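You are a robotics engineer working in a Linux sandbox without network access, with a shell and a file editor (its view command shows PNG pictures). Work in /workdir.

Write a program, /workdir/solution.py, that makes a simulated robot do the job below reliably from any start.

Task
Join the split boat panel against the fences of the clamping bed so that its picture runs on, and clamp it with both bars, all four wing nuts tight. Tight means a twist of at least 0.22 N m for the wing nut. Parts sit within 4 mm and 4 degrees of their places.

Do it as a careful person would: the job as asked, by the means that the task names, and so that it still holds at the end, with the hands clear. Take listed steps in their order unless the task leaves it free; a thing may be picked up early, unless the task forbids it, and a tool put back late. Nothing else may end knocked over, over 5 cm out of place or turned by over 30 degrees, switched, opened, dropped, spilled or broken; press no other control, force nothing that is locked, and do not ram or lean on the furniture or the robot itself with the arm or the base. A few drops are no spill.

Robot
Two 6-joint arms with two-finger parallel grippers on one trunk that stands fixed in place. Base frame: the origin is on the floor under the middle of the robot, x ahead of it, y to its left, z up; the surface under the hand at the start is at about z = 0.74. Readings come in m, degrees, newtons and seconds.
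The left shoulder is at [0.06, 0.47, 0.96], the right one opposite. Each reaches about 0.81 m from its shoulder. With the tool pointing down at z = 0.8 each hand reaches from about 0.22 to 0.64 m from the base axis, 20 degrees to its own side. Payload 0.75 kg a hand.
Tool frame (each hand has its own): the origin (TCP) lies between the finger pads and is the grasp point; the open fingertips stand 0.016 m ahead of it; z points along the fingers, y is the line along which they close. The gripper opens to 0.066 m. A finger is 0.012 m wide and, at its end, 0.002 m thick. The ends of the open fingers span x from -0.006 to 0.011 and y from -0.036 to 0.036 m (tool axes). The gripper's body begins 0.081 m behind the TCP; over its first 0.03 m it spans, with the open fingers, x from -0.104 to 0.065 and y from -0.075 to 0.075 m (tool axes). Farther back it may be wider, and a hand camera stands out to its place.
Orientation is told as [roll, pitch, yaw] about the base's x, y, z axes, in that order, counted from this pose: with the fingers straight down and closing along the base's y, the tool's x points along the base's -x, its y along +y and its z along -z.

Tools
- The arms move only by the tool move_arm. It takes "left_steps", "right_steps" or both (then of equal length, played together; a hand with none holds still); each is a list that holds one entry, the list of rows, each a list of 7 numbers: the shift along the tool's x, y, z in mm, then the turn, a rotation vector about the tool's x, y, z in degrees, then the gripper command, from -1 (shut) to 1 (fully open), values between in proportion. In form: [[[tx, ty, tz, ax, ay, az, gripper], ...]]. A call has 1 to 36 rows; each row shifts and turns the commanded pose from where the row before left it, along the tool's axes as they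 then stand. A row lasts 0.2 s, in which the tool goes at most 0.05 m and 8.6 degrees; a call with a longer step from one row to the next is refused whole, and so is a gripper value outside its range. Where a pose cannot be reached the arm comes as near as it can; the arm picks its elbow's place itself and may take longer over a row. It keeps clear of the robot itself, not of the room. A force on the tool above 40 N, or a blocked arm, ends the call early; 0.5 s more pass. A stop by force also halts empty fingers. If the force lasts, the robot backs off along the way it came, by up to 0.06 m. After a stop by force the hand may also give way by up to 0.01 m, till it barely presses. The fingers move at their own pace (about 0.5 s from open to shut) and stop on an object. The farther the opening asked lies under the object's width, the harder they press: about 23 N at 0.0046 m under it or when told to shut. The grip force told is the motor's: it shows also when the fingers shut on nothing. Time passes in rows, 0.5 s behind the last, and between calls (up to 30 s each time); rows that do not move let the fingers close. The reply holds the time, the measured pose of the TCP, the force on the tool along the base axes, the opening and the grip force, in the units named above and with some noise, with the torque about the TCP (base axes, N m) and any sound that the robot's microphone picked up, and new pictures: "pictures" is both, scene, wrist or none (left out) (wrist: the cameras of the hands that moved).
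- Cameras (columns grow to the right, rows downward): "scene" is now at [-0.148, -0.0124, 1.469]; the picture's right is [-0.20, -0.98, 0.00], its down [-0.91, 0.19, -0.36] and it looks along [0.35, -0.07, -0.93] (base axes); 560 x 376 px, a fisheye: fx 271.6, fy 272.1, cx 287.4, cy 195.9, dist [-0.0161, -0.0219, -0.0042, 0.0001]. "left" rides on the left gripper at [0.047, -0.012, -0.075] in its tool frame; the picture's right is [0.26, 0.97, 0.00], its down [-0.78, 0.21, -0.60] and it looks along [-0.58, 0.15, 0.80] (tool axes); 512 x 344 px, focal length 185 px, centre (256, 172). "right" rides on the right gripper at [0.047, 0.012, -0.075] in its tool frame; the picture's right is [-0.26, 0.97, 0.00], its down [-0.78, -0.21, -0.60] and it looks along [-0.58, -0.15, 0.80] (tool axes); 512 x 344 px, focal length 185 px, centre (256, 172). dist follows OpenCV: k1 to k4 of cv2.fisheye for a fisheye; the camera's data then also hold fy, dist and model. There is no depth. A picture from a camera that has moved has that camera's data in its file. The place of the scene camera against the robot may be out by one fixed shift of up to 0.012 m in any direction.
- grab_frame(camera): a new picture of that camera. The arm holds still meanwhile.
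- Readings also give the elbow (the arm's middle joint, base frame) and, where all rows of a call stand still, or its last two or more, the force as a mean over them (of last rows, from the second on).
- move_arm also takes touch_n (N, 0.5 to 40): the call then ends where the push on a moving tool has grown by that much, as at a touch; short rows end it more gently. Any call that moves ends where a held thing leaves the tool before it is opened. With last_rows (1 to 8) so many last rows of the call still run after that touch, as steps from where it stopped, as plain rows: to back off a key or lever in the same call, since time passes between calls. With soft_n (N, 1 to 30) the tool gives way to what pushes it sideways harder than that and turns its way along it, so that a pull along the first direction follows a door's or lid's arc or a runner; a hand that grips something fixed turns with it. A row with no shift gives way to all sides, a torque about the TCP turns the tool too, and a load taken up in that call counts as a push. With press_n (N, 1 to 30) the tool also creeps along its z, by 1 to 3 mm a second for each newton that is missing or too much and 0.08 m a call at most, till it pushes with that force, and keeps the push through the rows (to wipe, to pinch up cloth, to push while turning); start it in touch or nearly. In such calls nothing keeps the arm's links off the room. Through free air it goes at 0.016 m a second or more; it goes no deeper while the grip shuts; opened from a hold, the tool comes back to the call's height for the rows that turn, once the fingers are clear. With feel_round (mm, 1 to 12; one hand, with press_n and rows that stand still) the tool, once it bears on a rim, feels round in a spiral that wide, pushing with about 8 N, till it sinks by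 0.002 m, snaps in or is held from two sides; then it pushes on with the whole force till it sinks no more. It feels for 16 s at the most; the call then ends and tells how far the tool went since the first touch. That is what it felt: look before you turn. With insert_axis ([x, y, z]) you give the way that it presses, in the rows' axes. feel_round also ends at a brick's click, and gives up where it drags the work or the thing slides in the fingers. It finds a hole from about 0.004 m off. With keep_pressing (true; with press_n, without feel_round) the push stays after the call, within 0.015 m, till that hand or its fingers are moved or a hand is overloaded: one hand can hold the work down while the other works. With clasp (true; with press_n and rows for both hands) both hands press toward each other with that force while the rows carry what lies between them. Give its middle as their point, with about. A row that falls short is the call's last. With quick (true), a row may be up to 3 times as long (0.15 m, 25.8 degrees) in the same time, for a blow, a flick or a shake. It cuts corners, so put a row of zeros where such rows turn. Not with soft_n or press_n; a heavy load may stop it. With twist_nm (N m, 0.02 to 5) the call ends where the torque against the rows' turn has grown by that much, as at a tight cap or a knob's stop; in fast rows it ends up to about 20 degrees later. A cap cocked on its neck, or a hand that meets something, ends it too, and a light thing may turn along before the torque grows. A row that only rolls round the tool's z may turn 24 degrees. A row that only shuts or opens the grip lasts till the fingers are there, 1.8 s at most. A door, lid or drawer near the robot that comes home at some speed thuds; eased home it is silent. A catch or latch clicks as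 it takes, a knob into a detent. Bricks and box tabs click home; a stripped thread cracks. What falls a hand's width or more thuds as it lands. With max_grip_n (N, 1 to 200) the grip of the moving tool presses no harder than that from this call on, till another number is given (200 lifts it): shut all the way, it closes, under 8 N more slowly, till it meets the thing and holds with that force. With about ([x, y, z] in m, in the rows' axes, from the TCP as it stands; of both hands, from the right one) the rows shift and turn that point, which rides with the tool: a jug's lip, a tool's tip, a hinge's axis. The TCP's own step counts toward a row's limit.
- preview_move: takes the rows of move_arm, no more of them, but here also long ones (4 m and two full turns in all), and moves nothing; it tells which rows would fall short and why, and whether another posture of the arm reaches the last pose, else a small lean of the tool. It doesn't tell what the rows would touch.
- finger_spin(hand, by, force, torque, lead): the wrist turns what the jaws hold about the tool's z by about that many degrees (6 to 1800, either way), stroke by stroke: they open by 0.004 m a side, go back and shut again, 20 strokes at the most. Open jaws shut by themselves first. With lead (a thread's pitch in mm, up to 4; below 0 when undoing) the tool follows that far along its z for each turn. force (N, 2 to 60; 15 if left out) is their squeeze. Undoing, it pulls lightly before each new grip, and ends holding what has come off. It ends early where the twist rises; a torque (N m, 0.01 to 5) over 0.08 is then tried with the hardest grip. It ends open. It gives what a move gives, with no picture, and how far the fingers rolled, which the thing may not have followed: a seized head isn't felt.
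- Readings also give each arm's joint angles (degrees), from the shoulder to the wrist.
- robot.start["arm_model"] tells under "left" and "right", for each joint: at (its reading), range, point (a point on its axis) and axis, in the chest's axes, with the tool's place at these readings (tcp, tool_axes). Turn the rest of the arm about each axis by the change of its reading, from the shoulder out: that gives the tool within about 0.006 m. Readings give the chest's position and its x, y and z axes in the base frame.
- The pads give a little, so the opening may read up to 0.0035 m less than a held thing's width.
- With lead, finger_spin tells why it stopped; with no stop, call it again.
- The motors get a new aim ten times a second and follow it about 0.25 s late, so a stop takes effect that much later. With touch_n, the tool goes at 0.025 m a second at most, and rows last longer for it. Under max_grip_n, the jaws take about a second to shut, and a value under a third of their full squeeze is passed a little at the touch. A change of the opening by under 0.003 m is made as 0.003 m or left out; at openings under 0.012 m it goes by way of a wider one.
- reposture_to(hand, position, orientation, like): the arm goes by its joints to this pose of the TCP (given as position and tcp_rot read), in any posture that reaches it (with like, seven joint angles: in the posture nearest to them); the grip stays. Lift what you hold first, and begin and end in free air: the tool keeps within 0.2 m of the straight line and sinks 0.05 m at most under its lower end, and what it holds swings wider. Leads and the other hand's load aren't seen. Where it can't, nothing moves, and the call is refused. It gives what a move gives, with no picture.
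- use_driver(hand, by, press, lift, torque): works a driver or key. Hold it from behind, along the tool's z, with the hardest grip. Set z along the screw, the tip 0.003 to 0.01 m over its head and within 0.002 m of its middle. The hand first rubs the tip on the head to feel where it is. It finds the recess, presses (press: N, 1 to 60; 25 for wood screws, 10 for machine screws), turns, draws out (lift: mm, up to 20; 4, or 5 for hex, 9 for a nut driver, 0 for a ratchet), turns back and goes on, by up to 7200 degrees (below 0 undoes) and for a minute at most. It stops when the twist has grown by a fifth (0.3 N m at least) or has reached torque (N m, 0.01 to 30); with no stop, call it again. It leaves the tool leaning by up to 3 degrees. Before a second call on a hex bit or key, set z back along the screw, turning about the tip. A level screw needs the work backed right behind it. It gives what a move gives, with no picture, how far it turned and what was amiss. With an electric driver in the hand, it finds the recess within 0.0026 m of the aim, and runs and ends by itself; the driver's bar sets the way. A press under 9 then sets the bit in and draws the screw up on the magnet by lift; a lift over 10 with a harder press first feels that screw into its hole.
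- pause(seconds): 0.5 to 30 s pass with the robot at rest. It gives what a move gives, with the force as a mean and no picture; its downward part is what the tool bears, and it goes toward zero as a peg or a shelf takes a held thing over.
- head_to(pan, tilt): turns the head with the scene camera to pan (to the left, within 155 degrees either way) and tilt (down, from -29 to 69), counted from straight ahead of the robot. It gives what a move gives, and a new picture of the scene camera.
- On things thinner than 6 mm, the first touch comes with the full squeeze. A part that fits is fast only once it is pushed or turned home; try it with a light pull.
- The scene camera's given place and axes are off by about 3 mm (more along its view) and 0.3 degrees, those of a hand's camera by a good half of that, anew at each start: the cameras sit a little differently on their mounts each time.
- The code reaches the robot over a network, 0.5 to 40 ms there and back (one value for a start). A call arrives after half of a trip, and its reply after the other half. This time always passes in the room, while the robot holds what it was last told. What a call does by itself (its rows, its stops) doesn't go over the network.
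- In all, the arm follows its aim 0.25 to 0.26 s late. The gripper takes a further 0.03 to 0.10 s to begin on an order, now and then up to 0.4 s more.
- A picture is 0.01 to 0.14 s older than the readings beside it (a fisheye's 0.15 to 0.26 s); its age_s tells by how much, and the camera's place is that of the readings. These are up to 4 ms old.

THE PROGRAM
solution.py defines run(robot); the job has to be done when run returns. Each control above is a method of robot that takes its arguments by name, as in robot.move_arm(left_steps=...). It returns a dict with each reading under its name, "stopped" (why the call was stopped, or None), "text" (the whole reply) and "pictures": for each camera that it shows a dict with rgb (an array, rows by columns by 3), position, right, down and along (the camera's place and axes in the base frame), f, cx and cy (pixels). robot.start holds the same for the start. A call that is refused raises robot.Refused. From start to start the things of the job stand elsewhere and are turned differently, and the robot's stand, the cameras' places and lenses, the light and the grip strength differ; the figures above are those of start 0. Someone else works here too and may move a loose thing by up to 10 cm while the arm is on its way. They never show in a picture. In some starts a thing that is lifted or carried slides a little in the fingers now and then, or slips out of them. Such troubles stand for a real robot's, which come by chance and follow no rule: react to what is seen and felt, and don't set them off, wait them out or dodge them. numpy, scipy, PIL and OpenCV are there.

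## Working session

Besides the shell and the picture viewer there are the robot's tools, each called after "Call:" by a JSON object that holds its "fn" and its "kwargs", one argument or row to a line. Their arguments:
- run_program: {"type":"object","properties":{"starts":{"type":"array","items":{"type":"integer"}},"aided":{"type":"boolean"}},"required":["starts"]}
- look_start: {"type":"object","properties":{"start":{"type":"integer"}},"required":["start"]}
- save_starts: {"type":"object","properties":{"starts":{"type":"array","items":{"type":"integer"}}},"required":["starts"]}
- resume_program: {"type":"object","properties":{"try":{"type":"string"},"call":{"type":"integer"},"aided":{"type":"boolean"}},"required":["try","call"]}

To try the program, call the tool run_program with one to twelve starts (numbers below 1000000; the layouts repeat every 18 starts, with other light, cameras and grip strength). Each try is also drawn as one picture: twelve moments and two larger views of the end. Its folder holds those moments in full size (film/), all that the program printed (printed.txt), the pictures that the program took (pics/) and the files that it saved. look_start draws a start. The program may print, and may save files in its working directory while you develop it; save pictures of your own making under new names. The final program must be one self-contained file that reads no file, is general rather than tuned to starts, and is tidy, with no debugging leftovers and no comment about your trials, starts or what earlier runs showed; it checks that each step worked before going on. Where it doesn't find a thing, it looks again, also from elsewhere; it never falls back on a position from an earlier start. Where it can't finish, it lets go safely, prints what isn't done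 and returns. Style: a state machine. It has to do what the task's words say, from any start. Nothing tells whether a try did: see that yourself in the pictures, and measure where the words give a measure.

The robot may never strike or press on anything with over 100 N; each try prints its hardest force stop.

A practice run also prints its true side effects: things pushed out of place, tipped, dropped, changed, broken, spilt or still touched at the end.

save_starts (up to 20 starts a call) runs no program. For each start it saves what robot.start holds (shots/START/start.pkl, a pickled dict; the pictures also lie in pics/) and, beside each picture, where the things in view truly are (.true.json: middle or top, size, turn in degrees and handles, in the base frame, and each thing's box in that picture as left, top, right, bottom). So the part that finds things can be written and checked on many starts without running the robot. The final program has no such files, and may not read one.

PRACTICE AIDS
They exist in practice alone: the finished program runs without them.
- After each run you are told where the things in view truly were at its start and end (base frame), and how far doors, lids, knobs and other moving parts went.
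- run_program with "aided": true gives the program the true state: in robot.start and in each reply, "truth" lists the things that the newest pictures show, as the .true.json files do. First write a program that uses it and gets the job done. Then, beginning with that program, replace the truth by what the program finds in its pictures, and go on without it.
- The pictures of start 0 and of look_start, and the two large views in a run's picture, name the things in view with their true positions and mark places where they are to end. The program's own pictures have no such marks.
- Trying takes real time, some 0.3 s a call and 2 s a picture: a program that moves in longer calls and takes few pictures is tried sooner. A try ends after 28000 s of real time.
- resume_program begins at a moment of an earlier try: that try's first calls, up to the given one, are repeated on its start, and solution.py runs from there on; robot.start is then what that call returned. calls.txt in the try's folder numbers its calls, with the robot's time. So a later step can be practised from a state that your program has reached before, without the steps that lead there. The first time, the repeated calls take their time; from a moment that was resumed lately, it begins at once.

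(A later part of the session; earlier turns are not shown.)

```bash
cd /workdir; cat src/60_plan.py src/65_hands.py dev/dev.py dev/rp.py dev/ed.py dev/build.sh
```

```text
# ------------------------------------------------------------------------------------ planning

APPROACH = 50 * MM       # how far back along the fingers the hand comes in from
HOVER = 30 * MM          # how far over its place a load is measured


@dataclass
class Hold:
    """A way to hold a thing: the tool's pose in its frame.  Only a firm hold takes it to its place."""
    pose: np.ndarray
    width: float
    cost: float
    firm: bool


@dataclass
class Transfer:
    """One pick and place.  The thing is let go at `release`; on a relay it comes to lie at `rest`."""
    arm: Arm
    hold: Hold
    release: np.ndarray
    rest: np.ndarray


@functools.cache
def holds_of(model):
    def about(place, width, most, cost=0.0, firm=True):
        return [Hold(place @ turn(1, np.pi - lean * DEG) @ turn(2, flip) @ shift(*-PAD), width, cost, firm)
                for lean in range(-most, most + 1, 10) for flip in (0, np.pi)]

    if model is NUT:
        by_boss = about(ORIGIN, 18.6 * MM, 60)
        for hold in by_boss:
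            hold.pose[2, 3] += 2.8 * MM - carry(hold.pose, FINGERS[1].corners)[:, 2].min()
        by_wing_tips = about(level(0, 0, 18 * MM, np.pi / 2), 42 * MM, 140, firm=False)
        by_faces = [about(shift(z=5.5 * MM) @ turn(0, side), 11 * MM, 40, 0.5, False) for side in (-np.pi / 2, np.pi / 2)]
        return sum(by_faces, by_boss + by_wing_tips)
    holds = []
    for roll in (0, np.pi / 2) if model is BAR else (0,):
        x, y, z = carry(turn(0, roll), model.corners).T
        ends = [x.min(), x.max()]
        left, right = ([side(y[x * end > 0]) for end in ends] for side in (np.max, np.min))
        middles = np.add(left, right) / 2
        for along in np.array([0, -15, 15, -30, 30, -45, 45]) * MM:
            place = level(along, np.interp(along, ends, middles), z.max() - 8 * MM, np.diff(middles)[0] / np.ptp(x))
            holds += about(turn(0, -roll) @ place, np.interp(along, ends, np.subtract(left, right)), 60,
                           (along / (30 * MM)) ** 2, firm=not roll)
    return holds


def relays(thing, others):
    """Free flat places for a thing to wait at: (release pose, resting pose, cost)."""
    model = thing.model
    if model is NUT:
        xs, ys, step = (-150, -80, 0), (-330, -260, -195, -60, 0, 60, 195, 260, 330), 30
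        half, rim, ways = np.array([24, 24]) * MM, 10 * MM, [(tilt, 0) for tilt in (0, -12, 12, -24, 24)] + [(90, 90)]
    else:
        xs, ys, step = (-150, -110, -70, -35, 0), (-300, -240, *range(-200, 201, 25), 240, 300), 15
        half, rim, ways = model.high[:2], 9 * MM, [(0, 0)]
        if model is BAR and abs(thing.pose[2, 2]) < 0.7:
            ways += [(36, 0), (144, 0)]
    x, y, yaw = every(xs, ys, range(0, 360, step))
    places = level(x * MM, y * MM, 0, yaw * DEG)
    chart = Chart([], ORIGIN, SEARCHED, 3 * MM)
    relief = from_above(others, chart.spots)[0]

    def heights(reach):
        grid = every(*(np.linspace(-r, r, 2 + int(r / (2 * MM))) for r in reach)).T
        cells = (places[:, None, :2, 3] + grid @ places[:, :2, :2].transpose(0, 2, 1) + SEARCHED) / chart.cell
        return relief[tuple(np.moveaxis(cells.round().astype(int), -1, 0))]

    tops = heights(half + rim).max(1)
    free = (heights(np.minimum(half * 0.6, 14 * MM)).min(1) > tops - 1.5 * MM) & (tops > -1 * MM) & (tops < 45 * MM)
    overhang = np.mean(heights(half) < tops[:, None] - 1.5 * MM, 1)
    found = []
    for place, top, loose in zip(places[free], tops[free], overhang[free]):
        cost = np.linalg.norm(place[:2, 3] - thing.pose[:2, 3]) + 10 * top + 2 * loose
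        for tilts in np.array(ways) * DEG:
            poses = [place @ shift(z=top - carry(stance, model.corners)[:, 2].min()) @ stance for stance in turn(0, tilts)]
            found.append((*poses, cost + 4 * np.sin(tilts[0] - tilts[1]) ** 2))
    return found


class Planner(Lookout):
    """Chooses arms, holds and relays that bring a thing to its place."""

    def play_room(self, arm, thing, pose, hold):
        """How much wider than a thing the fingers can open around it; 0 if the hand has no room there."""
        obstacles = self.placed(thing) + [(SURROUNDS, ORIGIN), (thing.model, pose)]
        tool = pose @ hold.pose
        way = [arm.joints(tool @ shift(z=-back)) for back in (0, APPROACH / 3, APPROACH)]
        if arm.joints(shift(z=HOVER) @ tool) is None or any(q is None for q in way):
            return 0
        for extra in np.array([20, 13, 7]) * MM:
            opening = min(hold.width + extra, FULL_OPENING)
            if all(arm.room(q, obstacles, opening) > 1.5 * MM for q in way) and \
                    clearance(carry(tool, PALM.skin), obstacles) > 6 * MM:
                return extra
        return 0

    def strains(self, thing, poses):
        """How awkward each hold is for each arm, with a thing at each of these poses."""
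        tools = np.array([hold.pose for hold in holds_of(thing.model)])
        table = np.zeros((2, len(poses), len(tools)), np.float32)
        for first in range(0, len(poses), 40):
            part = np.array(poses[first:first + 40])[:, None]
            tool = part @ tools
            bottom, hand_bottom = ((pose[..., 2, :3] @ model.corners.T).min(-1) + pose[..., 2, 3]
                                   for pose, model in ((part, thing.model), (tool, PALM)))
            possible = (hand_bottom > bottom + 4 * MM) & (tool[..., 2, 2] < -np.cos(62 * DEG))
            for arm, rows in zip(self.arms, table[:, first:first + 40]):
                sight = tool[possible][:, 2, :3] @ unit(arm.camera[:3, 3] - PAD)
                rows[:], rows[possible] = np.inf, arm.strain(tool[possible]) + 0.8 * (1 - sight)
        return table

    def plan(self, thing, goals):
        """The cost and the transfers of the easiest way to one of the goals, which are given as (pose, cost)."""
        holds = holds_of(thing.model)
        releases, rests, costs = zip(*((pose, None, cost) for pose, cost in goals), *relays(thing, self.placed(thing)))
        starts = (thing.pose, *rests[len(goals):])
        put = self.strains(thing, releases) + np.float32(costs)[:, None]
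        put[:, :len(goals)] += np.where([hold.firm for hold in holds], 0.5 * put[:, :len(goals)], np.inf)
        get = self.strains(thing, starts) + np.float32([4 + hold.cost for hold in holds])

        @functools.cache
        def clear(taking, a, k, h):
            table, poses = (get, starts) if taking else (put, releases)
            extra = self.play_room(self.arms[a], thing, poses[k], holds[h])
            table[a, k, h] += np.inf if not extra else 0.7 * (taking and extra < 10 * MM)
            return extra > 0

        for a, h in np.argwhere(np.isfinite(get[:, 0])):
            clear(True, a, 0, h)
        for _ in range(600):
            ahead = np.where(np.arange(len(releases)) < len(goals), 0, np.inf).astype(np.float32)
            for _ in range(4):
                onward = put + ahead[:, None]
                totals = get + onward.min(1)[:, None]
                ahead[len(goals):] = totals.min((0, 2))[1:]
            if not np.isfinite(totals[:, 0].min()):
                break
            steps, start = [], 0
            while len(steps) < 4:
                a, h = np.unravel_index(totals[:, start].argmin(), totals[:, start].shape)
                k = onward[a, :, h].argmin()
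                if not clear(True, a, start, h) & clear(False, a, k, h):
                    break
                steps.append(Transfer(self.arms[a], holds[h], releases[k], rests[k]))
                if k < len(goals):
                    return totals[:, 0].min(), steps
                start = k - len(goals) + 1
        return np.inf, []


# ------------------------------------------------------------------------------------ handling

class Hands(Planner):
    """Takes, carries, sets down and pushes things."""

    def take(self, arm, thing, hold):
        self.call_on(arm)
        for _ in range(3):
            expected, extra = thing.pose, self.play_room(arm, thing, thing.pose, hold)
            if not extra:
                raise Trouble(f'there is no room to take the {thing.name} that way')
            arm.opening = min(hold.width + extra, FULL_OPENING)
            self.travel(arm, arm.joints(thing.pose @ hold.pose @ shift(z=-APPROACH)), rest=2)
            self.track(thing, [self.look(arm)])
            if apart(expected, thing.pose)[0] < 8 * MM:
                break
        tool = thing.pose @ hold.pose
        arm.settle(tool @ shift(z=-18 * MM), 3 * MM)
        arm.settle(tool, tries=2)
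        miss = (inverse(arm.pose) @ tool)[:3, 3]
        arm.grip(0)
        if abs(arm.width + 1.5 * MM - hold.width) > 4 * MM:
            thing.known = False
            arm.grip(min(hold.width + extra, FULL_OPENING))
            raise Trouble(f'the fingers did not close on the {thing.name} as they should')
        arm.load, thing.grip = thing, shift(miss[0], 0, miss[2]) @ inverse(hold.pose)
        arm.slide(shift(z=HOVER) @ arm.pose, 12 * MM)

    def bring(self, arm, pose):
        """Carry the load to a pose in the air, and see how it sits in the hand there."""
        self.travel(arm, arm.joints(pose @ inverse(arm.load.grip), 1 * DEG), rest=2)
        self.measure_grip(arm)

    def set_down(self, arm, release, rest, snug=None):
        """Land the load at a pose, slide it on by `snug` and let go; it should then lie at `rest`."""
        tool = release @ inverse(arm.load.grip)
        arm.settle(shift(z=12 * MM) @ tool, 2.5 * MM)
        arm.settle(shift(z=3 * MM) @ tool, tries=2)
        arm.slide(shift(z=-4 * MM) @ tool, 3 * MM, rest=1, touching=True)
        if snug is not None:
            arm.slide(shift(*snug + (arm.pose - tool)[2, 3] * Z) @ tool, 3 * MM, rest=1, touching=True)
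        miss = (arm.pose @ arm.load.grip)[:2, 3] - release[:2, 3]
        self.let_go(arm, shift(*miss) @ rest)

    def put_aside(self, arm):
        """Set the load down at a free place, or else straight below, and open the fingers."""
        thing, others = arm.load, self.placed(arm.load)
        hold, places = Hold(inverse(thing.grip), arm.width + 1.5 * MM, 0, False), relays(thing, others)
        costs = arm.strain(np.array([release for release, *_ in places]) @ hold.pose) + [cost for *_, cost in places]
        for k in np.argsort(costs)[:min(40, np.isfinite(costs).sum())]:
            release, rest, _ = places[k]
            if self.play_room(arm, thing, release, hold):
                self.travel(arm, arm.joints(shift(z=HOVER) @ release @ hold.pose))
                self.set_down(arm, release, rest)
                break
        else:
            points = carry(thing.pose, thing.model.skin)
            drop = shift(z=np.max(from_above(others, points)[0] - points[:, 2]))
            arm.slide(drop @ arm.pose, 8 * MM, touching=True)
            self.let_go(arm, drop @ thing.pose)
        thing.known = False

    def let_go(self, arm, rest, extra=8 * MM):
        thing, arm.load = arm.load, None
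        thing.pose, thing.close = rest, False
        arm.grip(min(arm.width + 1.5 * MM + extra, FULL_OPENING))
        self.withdraw(arm)

    def withdraw(self, arm):
        """Draw the fingers back the way they point."""
        arm.slide(arm.pose @ shift(z=-35 * MM), 15 * MM)

    def pushers(self, thing, point, way, distance):
        """Arms and poses in which the shut fingertips touch a point on a thing's side, the easiest first."""
        tips = np.concatenate([finger.skin for finger in FINGERS.values()])
        obstacles, found = self.placed(thing) + [(SURROUNDS, ORIGIN)], []
        for azimuth, lean, roll in every(range(-90, 91, 30), (0, 15, 30, 45), range(-180, 180, 45)).T * DEG:
            tool = aim(np.zeros(3), heading(way) + azimuth, lean, roll)
            points = carry(tool, tips)
            points[:, 2] -= (lowest := points[:, 2].min())
            front = max(points[points[:, 2] < 14 * MM], key=lambda spot: spot @ way)
            tool = shift(*point - (front[0], front[1], lowest + 3 * MM)) @ tool
            for arm in self.arms:
                strain = max(arm.strain(shift(*way * along) @ tool) for along in (-8 * MM, distance + 8 * MM))
                travel = np.abs((arm.reach(tool)[0] - arm.q) * LEVERS).max()
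                if np.isfinite(strain):
                    found.append((strain + 0.4 * travel + 0.2 * abs(azimuth), arm, tool))
        for _, arm, tool in sorted(found, key=lambda option: option[0]):
            start = shift(*-way * 6 * MM) @ tool
            way_in = [arm.joints(pose) for pose in (shift(z=HOVER) @ start, start, shift(*way * distance) @ tool)]
            if all(q is not None and arm.room(q, obstacles, 0) > 4 * MM for q in way_in):
                yield arm, tool

    def push(self, thing, point, way, distance, beyond):
        """Push a point on a thing's side by a distance, to a stop, aiming a little beyond it."""
        arm, tool = next(self.pushers(thing, carry(thing.pose, point), way, distance), (None, None))
        if arm is None:
            raise Trouble(f'neither arm can push the {thing.name}')
        self.call_on(arm).opening = 0
        start, end = shift(*-way * 6 * MM) @ tool, shift(*way * distance) @ tool
        self.travel(arm, arm.joints(shift(z=HOVER) @ start), rest=1)
        arm.settle(shift(z=15 * MM) @ start, 3 * MM)
        arm.settle(start, 2 * MM, 2)
        for more in (0, 2.5 * MM):
            arm.slide(shift(*way * (beyond + more)) @ end, 5 * MM, rest=1, touching=True)
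            if (arm.pose[:3, 3] - end[:3, 3]) @ way > 0:
                break
        arm.slide(shift(*-way * 6 * MM) @ end, 10 * MM)
        arm.slide(shift(*-way * 6 * MM + HOVER * Z) @ end)
        thing.pose = shift(*way * distance) @ thing.pose
        return arm


"dev-only: tracing and checkpoints around the real program"
from dbg import *
from rec import *
import os
def P(p): return '(%.1f,%.1f,%.1f|%.1f/%.1f)'%(*p[:3,3]/MM,heading(p[:3,0])/DEG,np.arccos(np.clip(p[2,2],-1,1))/DEG)
ROBOT=[None]
def say(*a): r=ROBOT[0]; print('%4d %5.0f'%(r.n,r.t),*a)
def trace(cls,name,before=None,after=None):
    f=getattr(cls,name)
    def g(s,*a,**k):
        if before: before(s,*a,**k)
        r=f(s,*a,**k)
        if after: after(s,r,*a,**k)
        return r
    g.__name__=name; setattr(cls,name,g)
def truth(job,kind):
    r=ROBOT[0]; T=getattr(r,'truth',{}); bed=T.get('clamping bed')
    if not bed: return ''
    b=np.r_[bed[0]['centre'][:2],.752]
    return ' TRUE '+' '.join('(%d,%d,%d|%d/%d)'%(*np.round((np.array(x['centre'])-b)/MM),x['yaw'],x.get('tilt',0)) for x in T.get(kind,[]))
LAST={}
_fit=sol.fit_pose
def fit_pose(*a,**k):
    f=_fit(*a,**k); LAST['fit']=f; return f
sol.fit_pose=fit_pose
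def F(): f=LAST['fit']; return 's%.2f n%d'%(f.share,f.count)
def install():
    trace(Lookout,'identify',after=lambda s,r,v,T:say('identify',*[t.name[:3]+(P(t.pose) if t.known else '?') for t in T]))
    trace(Lookout,'track',after=lambda s,r,t,*a:say('  track',t.name,P(t.pose),F(),truth(s,t.name)))
    trace(Lookout,'register',after=lambda s,r,*a:say('  register',to_six(LAST['fit'].pose)*[1e3,1e3,1e3,57,57,57],F()))
    def mg0(s,arm,*a): LAST['grip']=arm.load.grip
    trace(Lookout,'measure_grip',mg0,lambda s,r,arm,*a:say('  grip change',to_six(shift(*-PAD)@arm.load.grip@inverse(LAST['grip'])@shift(*PAD))*[1e3,1e3,1e3,57,57,57],F(),'w %.1f'%(arm.width/MM),P(arm.pose@arm.load.grip),truth(s,arm.load.name)))
    def pl(s,r,t,g):
        pose=t.pose; out=[]
        for st in r[1]: out.append('%s w%d %d>%d %s'%(st.arm.side[0],st.hold.width/MM,lean_of(pose@st.hold.pose)/DEG,lean_of(st.release@st.hold.pose)/DEG,P(st.release))); pose=st.rest
        say('plan',t.name,P(t.pose),'%.1f'%r[0],' ; '.join(out))
    trace(Planner,'plan',after=pl)
    trace(Hands,'let_go',lambda s,arm,rest,*a:say('  let go',P(arm.pose@arm.load.grip)))
    trace(Hands,'push',lambda s,t,p,w,d,b:say('push',t.name,w,'%.1f'%(d/MM)),lambda s,r,*a:say('  by',r.side,'lean %d'%(lean_of(r.pose)/DEG)))
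    trace(Arm,'settle',after=lambda s,r,g,*a,**k:VERBOSE and say('    settle',(s.pose[:3,3]-g[:3,3])/MM,'%.1f'%(apart(s.pose,g)[1]/DEG)))
    def ck(job):
        for a in job.hands.arms: assert not a.load
        save(job,ROBOT[0],'c%d'%ROBOT[0].n)
    trace(Job,'choose',ck)
    def rec(s):
        say('recover',F()); LAST['troubles']=LAST.get('troubles',0)+1
        if LAST['troubles']>CAP['troubles']: raise RuntimeError('dev cap')
    trace(Job,'recover',rec)
    def late(*a,**k):
        LAST.setdefault('t0',ROBOT[0].t)
        if ROBOT[0].t-LAST['t0']>CAP['time']: raise RuntimeError('dev time cap')
    trace(Cell,'look',late)
    trace(Arm,'take_aim',after=lambda s,r,g,p,*a:VERBOSE and say('    aimed',((s.finely(g,p)-s.q)[3:]*s.linkage.hand/MM)))
    trace(Arm,'dip',lambda s,p,h,*a,**k:LAST.update(z=carry(s.pose,p)),lambda s,r,p,h,*a,**k:VERBOSE and say('    dip from',LAST['z']/MM,'asked %.1f got'%(h/MM),carry(s.pose,p)/MM,'F',s.force,'w %.1f'%(s.width/MM)))
    trace(Clamper,'guide',after=lambda s,r,arm,poses,*a:say('    guide asked',P(poses[-1]),'got',P(arm.pose@arm.load.grip),'F',arm.force,'tw %.2f'%arm.twist))
    trace(Arm,'roll',after=lambda s,r,a,*b,**k:VERBOSE and say('    roll %.0f -> %.1f lead %.1f tw %.2f'%(a/DEG,s.rolled/DEG,(s.command-s.q)[5]*s.linkage.sense/DEG,s.twist),carry(s.pose,FINGERTIPS)/MM,'w %.1f'%(s.width/MM)))
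    trace(Clamper,'find_wings',after=lambda s,r,arm,n:say('  wings',P(n.pose),'lean %d'%(lean_of(arm.pose)/DEG),arm.side,truth(s,n.name)))
    trace(Clamper,'turn_nut',after=lambda s,r,n,t:say('TURNED',n.stud/MM,'%.2f'%n.twist))
CAP=dict(troubles=4,time=800)
VERBOSE=True
install()
def start(robot,resume=None,then=None):
    with recorded(robot) as robot:
        ROBOT[0]=robot
        if resume:
            job=load(robot,'/workdir/runs/%s/c%d.ck'%resume); robot.n=resume[1]
            (then or (lambda j:j.run(j.choose)))(job)
        else: Job(robot).run()
        say('END')
"dev-only: replays the replies of an earlier run, for looking into the vision"
import dev, json
from dev import *
class Replay(Rec):
    def __init__(s,run,n=0):
        s.run='/workdir/runs/'+run; s.log={x[0]:x for x in pickle.load(open(s.run+'/log.pkl','rb'))[1]}; s.n=n; s.t=0; s.truth={}
        calls=[k for k,x in sorted(s.log.items()) if x[1] in('grab_frame','head_to')]; files=sorted(glob.glob(s.run+'/pics/*.png'),key=lambda f:int(os.path.basename(f).split('_')[0]))
        s.files=dict(zip(calls[::-1],files[::-1]))
    def reply(s,n):
        _,name,kw,r=s.log[n]; r={**(s.log[max(k for k in s.log if k<=n and 'time_s' in s.log[k][3])][3]),**r}; r['pictures']={}; s.t=r.get('time_s',0)
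        for f in [s.files[n]] if n in s.files else []:
            side=f[:-4].split('_')[-1]; p=json.load(open(f[:-4]+'.json')); p['rgb']=cv2.imread(f)[...,::-1].copy(); r['pictures'][side]=p
        if r.get('truth') and r['pictures']:
            t=r['truth']; t=t['things'] if isinstance(t,dict) else t
            for k in {x['name'] for x in t}: s.truth[k]=[x for x in t if x['name']==k]
        return r
    def __getattr__(s,name):
        def g(**kw):
            s.n+=1; assert s.log[s.n][1]==name,(s.n,name,s.log[s.n][1]); return s.reply(s.n)
        return g
def at(run,n,ck=None):
    "the job of the last checkpoint before call n, with the arms as at call n"
    r=Replay(run,n); ROBOT[0]=r
    ck=ck or max(k for k in (int(os.path.basename(f)[1:-3]) for f in glob.glob(r.run+'/c*.ck')) if k<=n)
    job=load(r,r.run+'/c%d.ck'%ck)
    for a in job.hands.arms: a.take(r.reply(n))
    return job
def view(job,n):
    r=ROBOT[0]; rep=r.reply(n); side=list(rep['pictures'])[0]; arm=job.hands.arms[side=='right']; arm.take(rep); r.n=n-1
    return arm,job.hands.look(arm)
def looks(run,a,b):
    r=Replay(run); return [n for n in range(a,b+1) if n in r.log and r.log[n][1]=='grab_frame']
def show(ims,cols=2,scale=1): cv2.imwrite('/workdir/v/a.png',mont([np.ascontiguousarray(i[::-1,::-1]) for i in ims],cols,scale))
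def sub(p,*pairs):
    p='/workdir/src/'+p; s=open(p).read()
    for a,b in pairs:
        assert s.count(a)==1,(p,s.count(a),a); s=s.replace(a,b)
    open(p,'w').write(s)
def cut(p,a,b,new):
    p='/workdir/src/'+p; s=open(p).read(); i=s.index(a); j=s.index(b,i) if b else len(s)
    open(p,'w').write(s[:i]+new+s[j:])
#!/bin/sh
cat /workdir/src/*.py > /workdir/dev/sol.py
```

```bash
cd /workdir; cat src/10_solids.py src/20_things.py src/30_vision.py
```

```text
# -------------------------------------------------------------------------------------- solids

PLAIN_CUES = np.array([[1, 0, 0], [0, 1, 1.8], [0, 0, 1]], np.float32)


def slab(outline, low, high, upper=None):
    """The corners of a body between two levels, from outlines in mm."""
    return [np.c_[shape, np.full(len(shape), z)] * MM
            for shape, z in ((outline, low), (outline if upper is None else upper, high))]


class Solid:
    """A convex body between two rings of corners.  `paint` may colour its two end faces."""

    def __init__(self, rings, top=(0, 0, 0), side=(0, 0, 0), smooth=False, paint=None):
        self.rings = lower, upper = np.array(rings)
        self.corners = np.r_[lower, upper]
        self.middle = self.corners.mean(0)
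        self.radius = np.linalg.norm(self.corners - self.middle, axis=1).max()
        lower_next, upper_next = np.roll(self.rings, -1, 1)
        normals = np.r_[np.cross(upper_next - lower, upper - lower_next),
                        [np.cross(upper, upper_next).sum(0), np.cross(lower_next, lower).sum(0)]]
        self.normals = unit(normals) * np.sign(normals[-2] @ (upper[0] - self.middle))
        self.offsets = (self.corners @ self.normals.T).max(0)
        self.top, self.side, self.paint = np.array(top, float), np.array(side, float), paint
        self.edges, count = [], len(lower)
        for i in range(count):
            j = (i + 1) % count
            self.edges += [(upper[i], upper[j], self.normals[[i, count]], False),
                           (lower[i], lower[j], self.normals[[i, count + 1]], False),
                           (lower[j], upper[j], self.normals[[i, j]], smooth)]

    def hit(self, origin, rays):
        """Distance along each ray (inf where it misses) and the face that it enters by."""
        slope = rays @ self.normals.T
        reach = (self.offsets - self.normals @ origin) / np.where(slope == 0, 1e-12, slope)
        entry = np.where(slope < 0, reach, 0)
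        near = entry.max(1)
        met = (near > 0) & (near < np.where(slope < 0, np.inf, reach).min(1))
        return np.where(met, near, np.inf), entry.argmax(1)

    def gap(self, points):
        """A lower bound of each point's distance from the solid; negative inside."""
        return (points @ self.normals.T - self.offsets).max(-1)

    def skin(self, spacing):
        """Points spread over the surface."""
        def between(a, b):
            return np.linspace(a, b, 2 + int(np.linalg.norm(b - a, axis=-1).max() / spacing))

        lower, upper = self.rings
        loops = [*between(lower, upper), *between(lower, lower.mean(0))[1:], *between(upper, upper.mean(0))[1:]]
        points = np.concatenate([between(a, b) for loop in loops for a, b in zip(loop, np.roll(loop, -1, 0))])
        points = np.r_[self.corners, points]
        return points[np.unique(np.round(points / (0.7 * spacing)), axis=0, return_index=True)[1]]


class Model:
    """A rigid thing: convex solids, and points along its edges and its painted lines.

    `cues` mixes the three tones into the channels in which the thing's edges are looked for.
    A shiny thing may show brighter or darker than what lies behind it.
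    """

    def __init__(self, solids, lines=(), spacing=1.0, mesh=6.0, cues=PLAIN_CUES, shiny=False):
        self.solids, self.mesh, self.cues, self.shiny = solids, mesh, cues, shiny
        edges = [edge for solid in solids for edge in solid.edges]
        for line, z, normal in lines:
            corners = np.c_[line, np.full(len(line), z)] * MM
            edges += [(a, b, np.array([normal, normal]), False) for a, b in zip(corners, corners[1:])]
        counts = [max(1, round(np.linalg.norm(b - a) / (spacing * MM))) for a, b, _, _ in edges]
        parts = np.concatenate([(np.arange(n) + 0.5) / n for n in counts])[:, None]
        start, end, self.faces, self.smooth = (np.repeat(np.array(c), counts, 0) for c in zip(*edges))
        self.points = start + (end - start) * parts
        self.tangents = unit(end - start)
        self.steps = np.linalg.norm(end - start, axis=1) / np.repeat(counts, counts)
        self.ranks = np.arange(len(parts)) * 0.618034 % 1
        self.corners = np.concatenate([solid.corners for solid in solids])
        self.low, self.high = self.corners.min(0), self.corners.max(0)

    def skin(self):
        return np.concatenate([solid.skin(self.mesh * MM) for solid in self.solids])

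    def gap(self, points):
        return np.min([solid.gap(points) for solid in self.solids], 0)


def clearance(points, placed, enough=30 * MM):
    """How near points come to a list of (model, pose); gaps over `enough` are not told apart."""
    least = enough
    for model, pose in placed:
        local = carry(inverse(pose), points)
        local = local[((local > model.low - least) & (local < model.high + least)).all(1)]
        if len(local):
            least = min(least, model.gap(local).min())
    return least


def cast(placed, origin, rays):
    """Follow unit rays into a list of (model, pose): distance, colour and which one each meets."""
    depth = np.full(len(rays), np.inf)
    colour = np.tile(np.array(TABLE_WOOD, float), (len(rays), 1))
    which = np.full(len(rays), -1)
    for number, (model, pose) in enumerate(placed):
        start, local = carry(inverse(pose), origin), rays @ pose[:3, :3]
        for solid in model.solids:
            toward = solid.middle - start
            least = np.sum(toward ** 2) - solid.radius ** 2
            tried = np.flatnonzero(local @ toward > (np.sqrt(least) if least > 0 else -np.inf))
            if not len(tried):
                continue
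            reach, face = solid.hit(start, local[tried])
            nearer = reach < depth[tried]
            met, reach, face = tried[nearer], reach[nearer], face[nearer]
            depth[met], which[met] = reach, number
            light = np.clip(solid.normals @ pose[2, :3], 0, 1)[face, None]
            colour[met] = solid.side + (solid.top - solid.side) * light
            ends = face >= len(solid.normals) - 2
            if solid.paint and ends.any():
                spots = (start + local[met[ends]] * reach[ends, None]) / MM
                colour[met[ends]] = solid.paint(spots, colour[met[ends]])
    return depth, colour, which


# -------------------------------------------------------------------------------------- things
# The bed's frame lies under its middle, on the work board; x points away from the robot.
# Every loose thing has its frame at its middle, a wing nut at the middle of its bearing face.

TABLE_WOOD, TABLE_GREEN = (146, 107, 64), (78, 82, 69)
BOARD_GREY = (112, 100, 84)
BED_WOOD, BED_SIDE = (180, 132, 85), (85, 58, 32)
DARK_WOOD, DARK_SIDE = (112, 76, 58), (48, 30, 20)
BAR_WOOD, HOLE_BLACK = (110, 89, 82), (22, 15, 12)
BLOCK_WOOD, BLOCK_SIDE = (185, 155, 105), (90, 72, 45)
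STEEL = (105, 88, 72)
BRASS, BRASS_SIDE, BRASS_HOLE = (220, 170, 68), (105, 76, 26), (45, 32, 10)
SKY, SEA, HULL = (192, 147, 77), (86, 122, 156), (158, 90, 63)
SAIL_RED, SAIL_WHITE, LEAF = (187, 71, 50), (195, 190, 178), (120, 122, 62)
BORDER, CUT_FACE = (154, 74, 59), (82, 66, 38)

BOARD_DROP = 12          # the work board's thickness
BED_TOP, FENCE_TOP, STUD_TOP = 20, 27, 69
STUDS = [(55, 115), (55, -115), (-55, 115), (-55, -115)]
THICK = 20               # pieces and bars
BAR_WIDTH, BAR_LENGTH, HOLE_RADIUS = 26, 266, 4.8

# The panel as it lies against the fences: the cuts' y at its near and far ends, and its picture.
PIECE_NAMES = ('sun piece', 'red sail piece', 'white sail piece', 'sprig piece')
CUTS = [(84.8, 84.8), (37.3, 51), (5.5, -3.5), (-44, -35.5), (-82, -82)]
PANEL_X = 1.2
PICTURE = [
    (SEA, [(-26, 86), (-21, 45), (-18.5, 35), (-26, 4), (-28, -3), (-33, -52), (-29, -86), (-96, -86), (-96, 86)]),
    (HULL, [(-25, 63), (-25, 43), (-30, 2), (-20, -41), (-15.5, -63), (-50, -38), (-50, 41)]),
    (SAIL_RED, [(-12, 59), (-14.5, 6.5), (59, 6)]),
    (SAIL_WHITE, [(-14.5, -3.5), (71, -3.5), (-5, -55.5)]),
    (BORDER, box(89.6, 93.3, -80.4, 83)), (BORDER, box(-93.3, -89.6, -80.4, 83)),
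    (BORDER, box(-93, 93, 79.3, 83)), (BORDER, box(-93, 93, -80.4, -76.7)),
    (SAIL_RED, ring(68, 63, 12.5)),
    (LEAF, [(86, -40), (86, -52), (44, -76), (36, -70), (38, -62), (68, -43)]),
]


def paint_panel(grain=4):
    """A function that gives the picture's colour at points of the panel."""
    canvas = np.full((200 * grain, 200 * grain, 3), SKY, np.uint8)
    for colour, outline in PICTURE:
        corners = (np.array(outline, float)[:, ::-1] + 100) * grain - 0.5
        cv2.fillPoly(canvas, [np.round(corners * 16).astype(np.int32)], colour, shift=4)
    return lambda x, y: canvas[((x + 100) * grain).astype(int), ((y + 100) * grain).astype(int)]


def make_piece(left, right, picture=paint_panel()):
    """The model of the strip between two cuts, and its place on the bed."""
    middle = (sum(left) + sum(right)) / 4
    outline = np.array([(-95, left[0]), (-95, right[0]), (95, right[1]), (95, left[1])]) - (0, middle)

    def paint(spots, colour):
        return np.where(spots[:, 2:] > 0, picture(spots[:, 0], spots[:, 1] + middle), colour)

    solid = Solid(slab(outline, -THICK / 2, THICK / 2), (165, 135, 80), CUT_FACE, paint=paint)
    lines = []
    for _, shape in PICTURE[:-2]:
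        for a, b in zip(shape, np.roll(shape, -1, 0)):
            line = np.linspace(a, b, 2 + int(np.linalg.norm(b - a))) - (0, middle)
            line = line[solid.gap(np.c_[line, np.zeros(len(line))] * MM) < -2 * MM]
            if len(line) > 1:
                lines.append((line[[0, -1]], THICK / 2, Z))
    return Model([solid], lines), shift(PANEL_X * MM, middle * MM, (BED_TOP + THICK / 2) * MM)


def make_bar():
    def paint(spots, colour):
        return np.where(np.hypot(np.abs(spots[:, :1]) - 115, spots[:, 1:2]) < HOLE_RADIUS, HOLE_BLACK, colour)

    outline = box(-BAR_LENGTH / 2, BAR_LENGTH / 2, -BAR_WIDTH / 2, BAR_WIDTH / 2)
    rims = [(ring(x, 0, HOLE_RADIUS, 24)[np.arange(25) % 24], side * THICK / 2, side * Z)
            for x in (-115, 115) for side in (-1, 1)]
    return Model([Solid(slab(outline, -THICK / 2, THICK / 2), BAR_WOOD, DARK_SIDE, paint=paint)], rims,
                 cues=np.diag(np.float32([0.6, 1, 1])))


def make_nut():
    def paint(spots, colour):
        return np.where(np.hypot(spots[:, :1], spots[:, 1:2]) < 4, BRASS_HOLE, colour)

    wing = np.array([(8, 1.6), (13, 3.2), (21, 12.4), (21, 24), (14, 24), (7.4, 12)])
    solids = [Solid(slab(ring(0, 0, 9.3, 20), 0, 11), BRASS, BRASS_SIDE, smooth=True, paint=paint)]
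    solids += [Solid(carry(turn(0, np.pi / 2), slab(wing * (side, 1), -2.1, 2.1)), BRASS, BRASS_SIDE)
               for side in (-1, 1)]
    rims = [(ring(0, 0, 4, 16)[np.arange(17) % 16], z, normal) for z, normal in ((0, -Z), (11, Z))]
    return Model(solids, rims, spacing=0.5, mesh=4, cues=np.diag(np.float32([0.5, 0, 1.3])), shiny=True)


def make_bed():
    solids = [Solid(slab(box(-110, 110, -135, 135), 0, BED_TOP), BED_WOOD, BED_SIDE),
              Solid(slab(box(-100, 96.4, 85.2, 97.2), BED_TOP, FENCE_TOP), DARK_WOOD, DARK_SIDE),
              Solid(slab(box(96.4, 108.6, -104.4, 97.2), BED_TOP, FENCE_TOP), DARK_WOOD, DARK_SIDE)]
    solids += [Solid(slab(ring(x, y, 3.9, 12), BED_TOP, STUD_TOP), STEEL, STEEL, smooth=True) for x, y in STUDS]
    return Model(solids, spacing=2)


def make_board():
    solids = [Solid(slab(box(-180, 120, -400, 400), -BOARD_DROP, 0), BOARD_GREY, (55, 48, 40))]
    for x, y in itertools.product((-1, 1), repeat=2):
        solids += [Solid(slab(box(110.5 * x, 121 * x, 111.5 * y, 146.3 * y), 0, 7), BLOCK_WOOD, BLOCK_SIDE),
                   Solid(slab(box(86 * x, 110.5 * x, 135.5 * y, 146.3 * y), 0, 7), BLOCK_WOOD, BLOCK_SIDE)]
    return Model(solids, spacing=2)


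def make_finger(side):
    """A finger in the tool's frame, with the gripper shut."""
    def section(x0, x1, y0, y1):
        return box(x0, x1, y0 * side, y1 * side)

    levels = [(15.5, section(-1, 9, 0, 2)), (-33, section(-21, 16, 4, 23)), (-43, section(-24, 18, 5, 24)),
              (-50, section(-22, 29, 6, 24)), (-58, section(-20, 29, 6, 24)), (-66, section(-18, 22, 7, 24))]
    return Model([Solid(slab(back, low, high, front)) for (high, front), (low, back) in zip(levels, levels[1:])])


def make_palm():
    """The rest of the hand in the tool's frame: rail, the two cameras and the wrist."""
    return Model([Solid(slab(box(-27, 27, -72, 72), -108, -79)),
                  Solid(slab(box(27, 68, -24, 24), -98, -71)),
                  Solid(slab(box(-95, -27, -23, 23), -135, -96, box(-104, -60, -23, 23))),
                  Solid(slab(box(-30, 30, -30, 30), -220, -108))], spacing=50, mesh=12)


def make_surrounds():
    """The table, and room left for what stands on it behind the board and to its left."""
    return Model([*TABLE.solids,
                  Solid(slab(box(138, 420, -265, 305), -BOARD_DROP, 260, box(215, 420, -265, 305))),
                  Solid(slab(box(-110, 110, 445, 700), -BOARD_DROP, 130, box(-70, 70, 470, 620)))], spacing=500)


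PIECES = {name: make_piece(*cuts) for name, cuts in zip(PIECE_NAMES, zip(CUTS, CUTS[1:]))}
BAR, NUT, BED, BOARD = make_bar(), make_nut(), make_bed(), make_board()
BENCH = Model(BED.solids + BOARD.solids, spacing=2)
FINGERS, PALM = {side: make_finger(side) for side in (-1, 1)}, make_palm()
NUT_MIDDLE = np.array([0, 0, 9.5]) * MM
FOREARM = Model([Solid(slab(box(-35, 35, -35, 35), 0, 300))], spacing=50, mesh=25)
TABLE = Model([Solid(slab(box(-900, 900, -900, 900), -99, -BOARD_DROP))], spacing=500)
SURROUNDS = make_surrounds()
UNSEEN = Model([Solid(slab(box(-260, 220, -520, 520), 0, 75))], spacing=500)     # room for parts not yet found


# -------------------------------------------------------------------------------------- vision

TONE_MIX = np.array([[1 / 3, 1.2, -1.66], [1 / 3, -1.2, 2.66], [1 / 3, 0, -1]], np.float32)
TONE_DOUBT = np.array([0.4, 0.09, 0.06], np.float32)


class View:
    """A picture with its camera's pose.  `free` marks the pixels that the fingers leave free."""

    def __init__(self, picture):
        self.rgb = np.asarray(picture['rgb'])
        self.pose = frame([picture['right'], picture['down'], picture['along']], picture['position'])
        self.focal = np.array([picture['f'], picture.get('fy', picture['f'])])
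        self.centre = np.array([picture['cx'], picture['cy']])
        self.fisheye = picture.get('dist')
        self.free = np.ones(self.rgb.shape[:2], bool)
        self.tint = np.zeros(3, np.float32)

    def pixels(self, local):
        """Where points given in the camera's frame show."""
        flat = local[..., :2] / np.maximum(local[..., 2:], 1e-3)
        if self.fisheye is not None:
            radius = np.linalg.norm(flat, axis=-1, keepdims=True) + 1e-9
            angle = np.arctan(radius)
            flat = flat / radius * angle * np.polyval(np.r_[np.flip(self.fisheye), 1], angle ** 2)
        return flat * self.focal + self.centre

    def project(self, points):
        return self.pixels(carry(inverse(self.pose), points))

    def rays(self, pixels):
        flat = (pixels.reshape(-1, 2) - self.centre) / self.focal
        return unit(np.c_[flat, np.ones(len(flat))]) @ self.pose[:3, :3].T

    def shows(self, pixels):
        height, width = self.free.shape
        column, row = np.moveaxis(np.clip(pixels, -1, width).astype(int), -1, 0)
        inside = (column > 0) & (column < width - 1) & (row > 0) & (row < height - 1)
        return inside & self.free[row * inside, column * inside]

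    def blurred(self, blur):
        return cv2.GaussianBlur(self.rgb.astype(np.float32), (0, 0), blur)

    def sample(self, pixels, blur):
        """The colours at a table of pixels."""
        where = np.clip(pixels - 0.5, -9, 999).astype(np.float32)
        return cv2.remap(self.blurred(blur), where[..., 0], where[..., 1], cv2.INTER_LINEAR)

    def tones(self, pixels, blur=0.6):
        """The tones at a table of pixels, without the picture's own light and colour cast."""
        return tone(self.sample(pixels, blur)) - self.tint


def tone(colours):
    """Brightness, redness and yellowness, on a scale on which light and colour cast only add.

    The yellowness is nil for grey and for plain wood, high for brass and low for the dark bars.
    """
    return np.log(colours + 14.0) @ TONE_MIX


def changes(colours, cues):
    """How the tones change along short lines of colours."""
    return np.diff(colours, axis=-2) / (colours.mean(-2, keepdims=True) + 14) @ TONE_MIX @ cues


@dataclass
class Edges:
    """Points on a model's edges, and the lines in one picture on which they were seen."""
    points: np.ndarray
    pixels: np.ndarray
    normals: np.ndarray
    quality: np.ndarray

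    def misfit(self, view, relative):
        """Each point's distance in pixels from its line, and how that changes with the model's pose."""
        local = carry(relative, self.points)
        error = np.sum((view.pixels(local) - self.pixels) * self.normals, 1)
        pull = np.c_[self.normals, -np.sum(self.normals * local[:, :2], 1) / local[:, 2]]
        pull = pull * (view.focal[0] / local[:, 2:]) @ relative[:3, :3]
        return error, np.c_[pull, np.cross(self.points, pull)]


def find_edges(view, model, pose, others, scale, reach=6):
    """Look for a model's edges within reach * scale pixels of where they should show.

    The colours across each edge are worked out from the models and slid along the picture's.
    """
    origin = view.pose[:3, 3]
    points = carry(pose, model.points)
    sight = points - origin
    facing = np.einsum('nkj,nj->nk', model.faces, unit(sight) @ pose[:3, :3]) < 0
    pixels = view.project(points)
    along = view.project(points + model.tangents @ pose[:3, :3].T * model.steps[:, None]) - pixels
    wanted = facing.any(1) & ~(model.smooth & facing.all(1)) & (sight @ view.pose[:3, 2] > 0.02)
    wanted &= view.shows(pixels) & (model.ranks < np.linalg.norm(along, axis=1) / (2.5 * scale))
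    placed = [(model, pose), *others]
    kept = np.flatnonzero(wanted)
    kept = kept[cast(placed, origin, unit(sight[kept]))[0] > np.linalg.norm(sight[kept], axis=1) - 1.5 * MM]
    along = unit(along[kept])
    normals = along[:, ::-1] * (-1, 1)

    def across(count):
        steps = (np.arange(count) - (count - 1) / 2) * 0.5 * scale
        return pixels[kept, None] + steps[:, None] * normals[:, None]

    clear = view.shows(across(14)[:, [0, -1]]).all(1)
    kept, along, normals = kept[clear], along[clear], normals[clear]
    if not len(kept):
        return Edges(np.zeros((0, 3)), np.zeros((0, 2)), np.zeros((0, 2)), np.zeros(0))
    drawn = cast(placed, origin, view.rays(across(20)))[1].reshape(len(kept), 20, 3)
    drawn = changes(cv2.GaussianBlur(drawn, (7, 1), 1.5)[:, 2:-2], model.cues)
    line = across(16 + 4 * reach)
    blur = 0.55 * scale
    seen = sum(view.sample(line + k * scale * along[:, None], blur) for k in (-1, 0, 1)) / 3
    seen = changes(np.lib.stride_tricks.sliding_window_view(seen, 16, axis=1).swapaxes(2, 3), model.cues)
    window = np.hanning(19)[2:-2]
    strength = np.einsum('nkc,nkc,k->cn', drawn, drawn, window)[..., None]
    match = np.einsum('nkc,nskc,k->cns', drawn, seen, window)
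    if model.shiny:
        match = np.hypot(match[0] / np.sqrt(strength[0] + 2e-4), match[2].clip(0) / np.sqrt(strength[2] + 2e-4))
    else:
        match = match.sum(0) / np.sqrt(strength.sum(0) + 1e-3)
    match /= np.sqrt(np.einsum('nskc,nskc,k->ns', seen, seen, window) + 1e-3)
    slides = np.arange(-2 * reach, 2 * reach + 1)
    best = np.clip((match - 0.15 * (slides / (2 * reach)) ** 2).argmax(1), 1, 4 * reach - 1)
    before, peak, after = (match[np.arange(len(kept)), best + k] for k in (-1, 0, 1))
    slide = slides[best] + np.clip(0.5 * (before - after) / np.minimum(before - 2 * peak + after, -1e-6), -1, 1)
    plain = strength.sum((0, 2)) > 2e-3
    return Edges(model.points[kept][plain], (pixels[kept] + normals * (0.5 * scale * slide)[:, None])[plain],
                 normals[plain], np.clip((peak[plain] - 0.45) / 0.35, 0, 1))


@dataclass
class Fit:
    """A fitted pose, the share and number of edge points that bear it out, and its information."""
    pose: np.ndarray
    share: float
    count: float
    information: np.ndarray
    worth: float = 0.0


def belief(millimetres, degrees, pose=ORIGIN):
    """The information in a guess, from its doubt along and about the axes of a frame in which it has that pose."""
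    lever = np.cross(pose[:3, 3], pose[:3, :3].T).T
    motion = np.block([[pose[:3, :3], lever], [np.zeros((3, 3)), pose[:3, :3]]])
    weighted = motion / np.r_[np.ones(3) * millimetres * MM, np.ones(3) * degrees * DEG][:, None]
    return weighted.T @ weighted


def fit_pose(views, model, guess, prior, others=(), scales=(2, 1, 1)):
    """Fit a model's pose to pictures, from a guess and the belief in it."""
    pose = guess
    for number, scale in enumerate(scales):
        reach = 6 if number < len(scales) - 1 else 3
        found = [(view, find_edges(view, model, pose, others, scale, reach)) for view in views]
        quality = np.concatenate([edges.quality for _, edges in found])
        for tolerance in np.array([4, 3, 2, 1.5, 1, 0.7, 0.7]) * scale:
            parts = [edges.misfit(view, inverse(view.pose) @ pose) for view, edges in found]
            error, slope = (np.concatenate(part) for part in zip(*parts))
            weight = quality / (1 + (error / tolerance) ** 2) ** 2
            information = slope.T @ (slope * weight[:, None]) / (1.5 * scale) ** 2
            pull = slope.T @ (error * weight) / (1.5 * scale) ** 2 + prior @ to_six(inverse(guess) @ pose)
            pose = pose @ to_pose(-np.linalg.solve(information + prior, pull))
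    count = np.sum(quality * (np.abs(error) < 1.2 * scales[-1]))
    return Fit(pose, count / max(len(error), 1), count, information)
```

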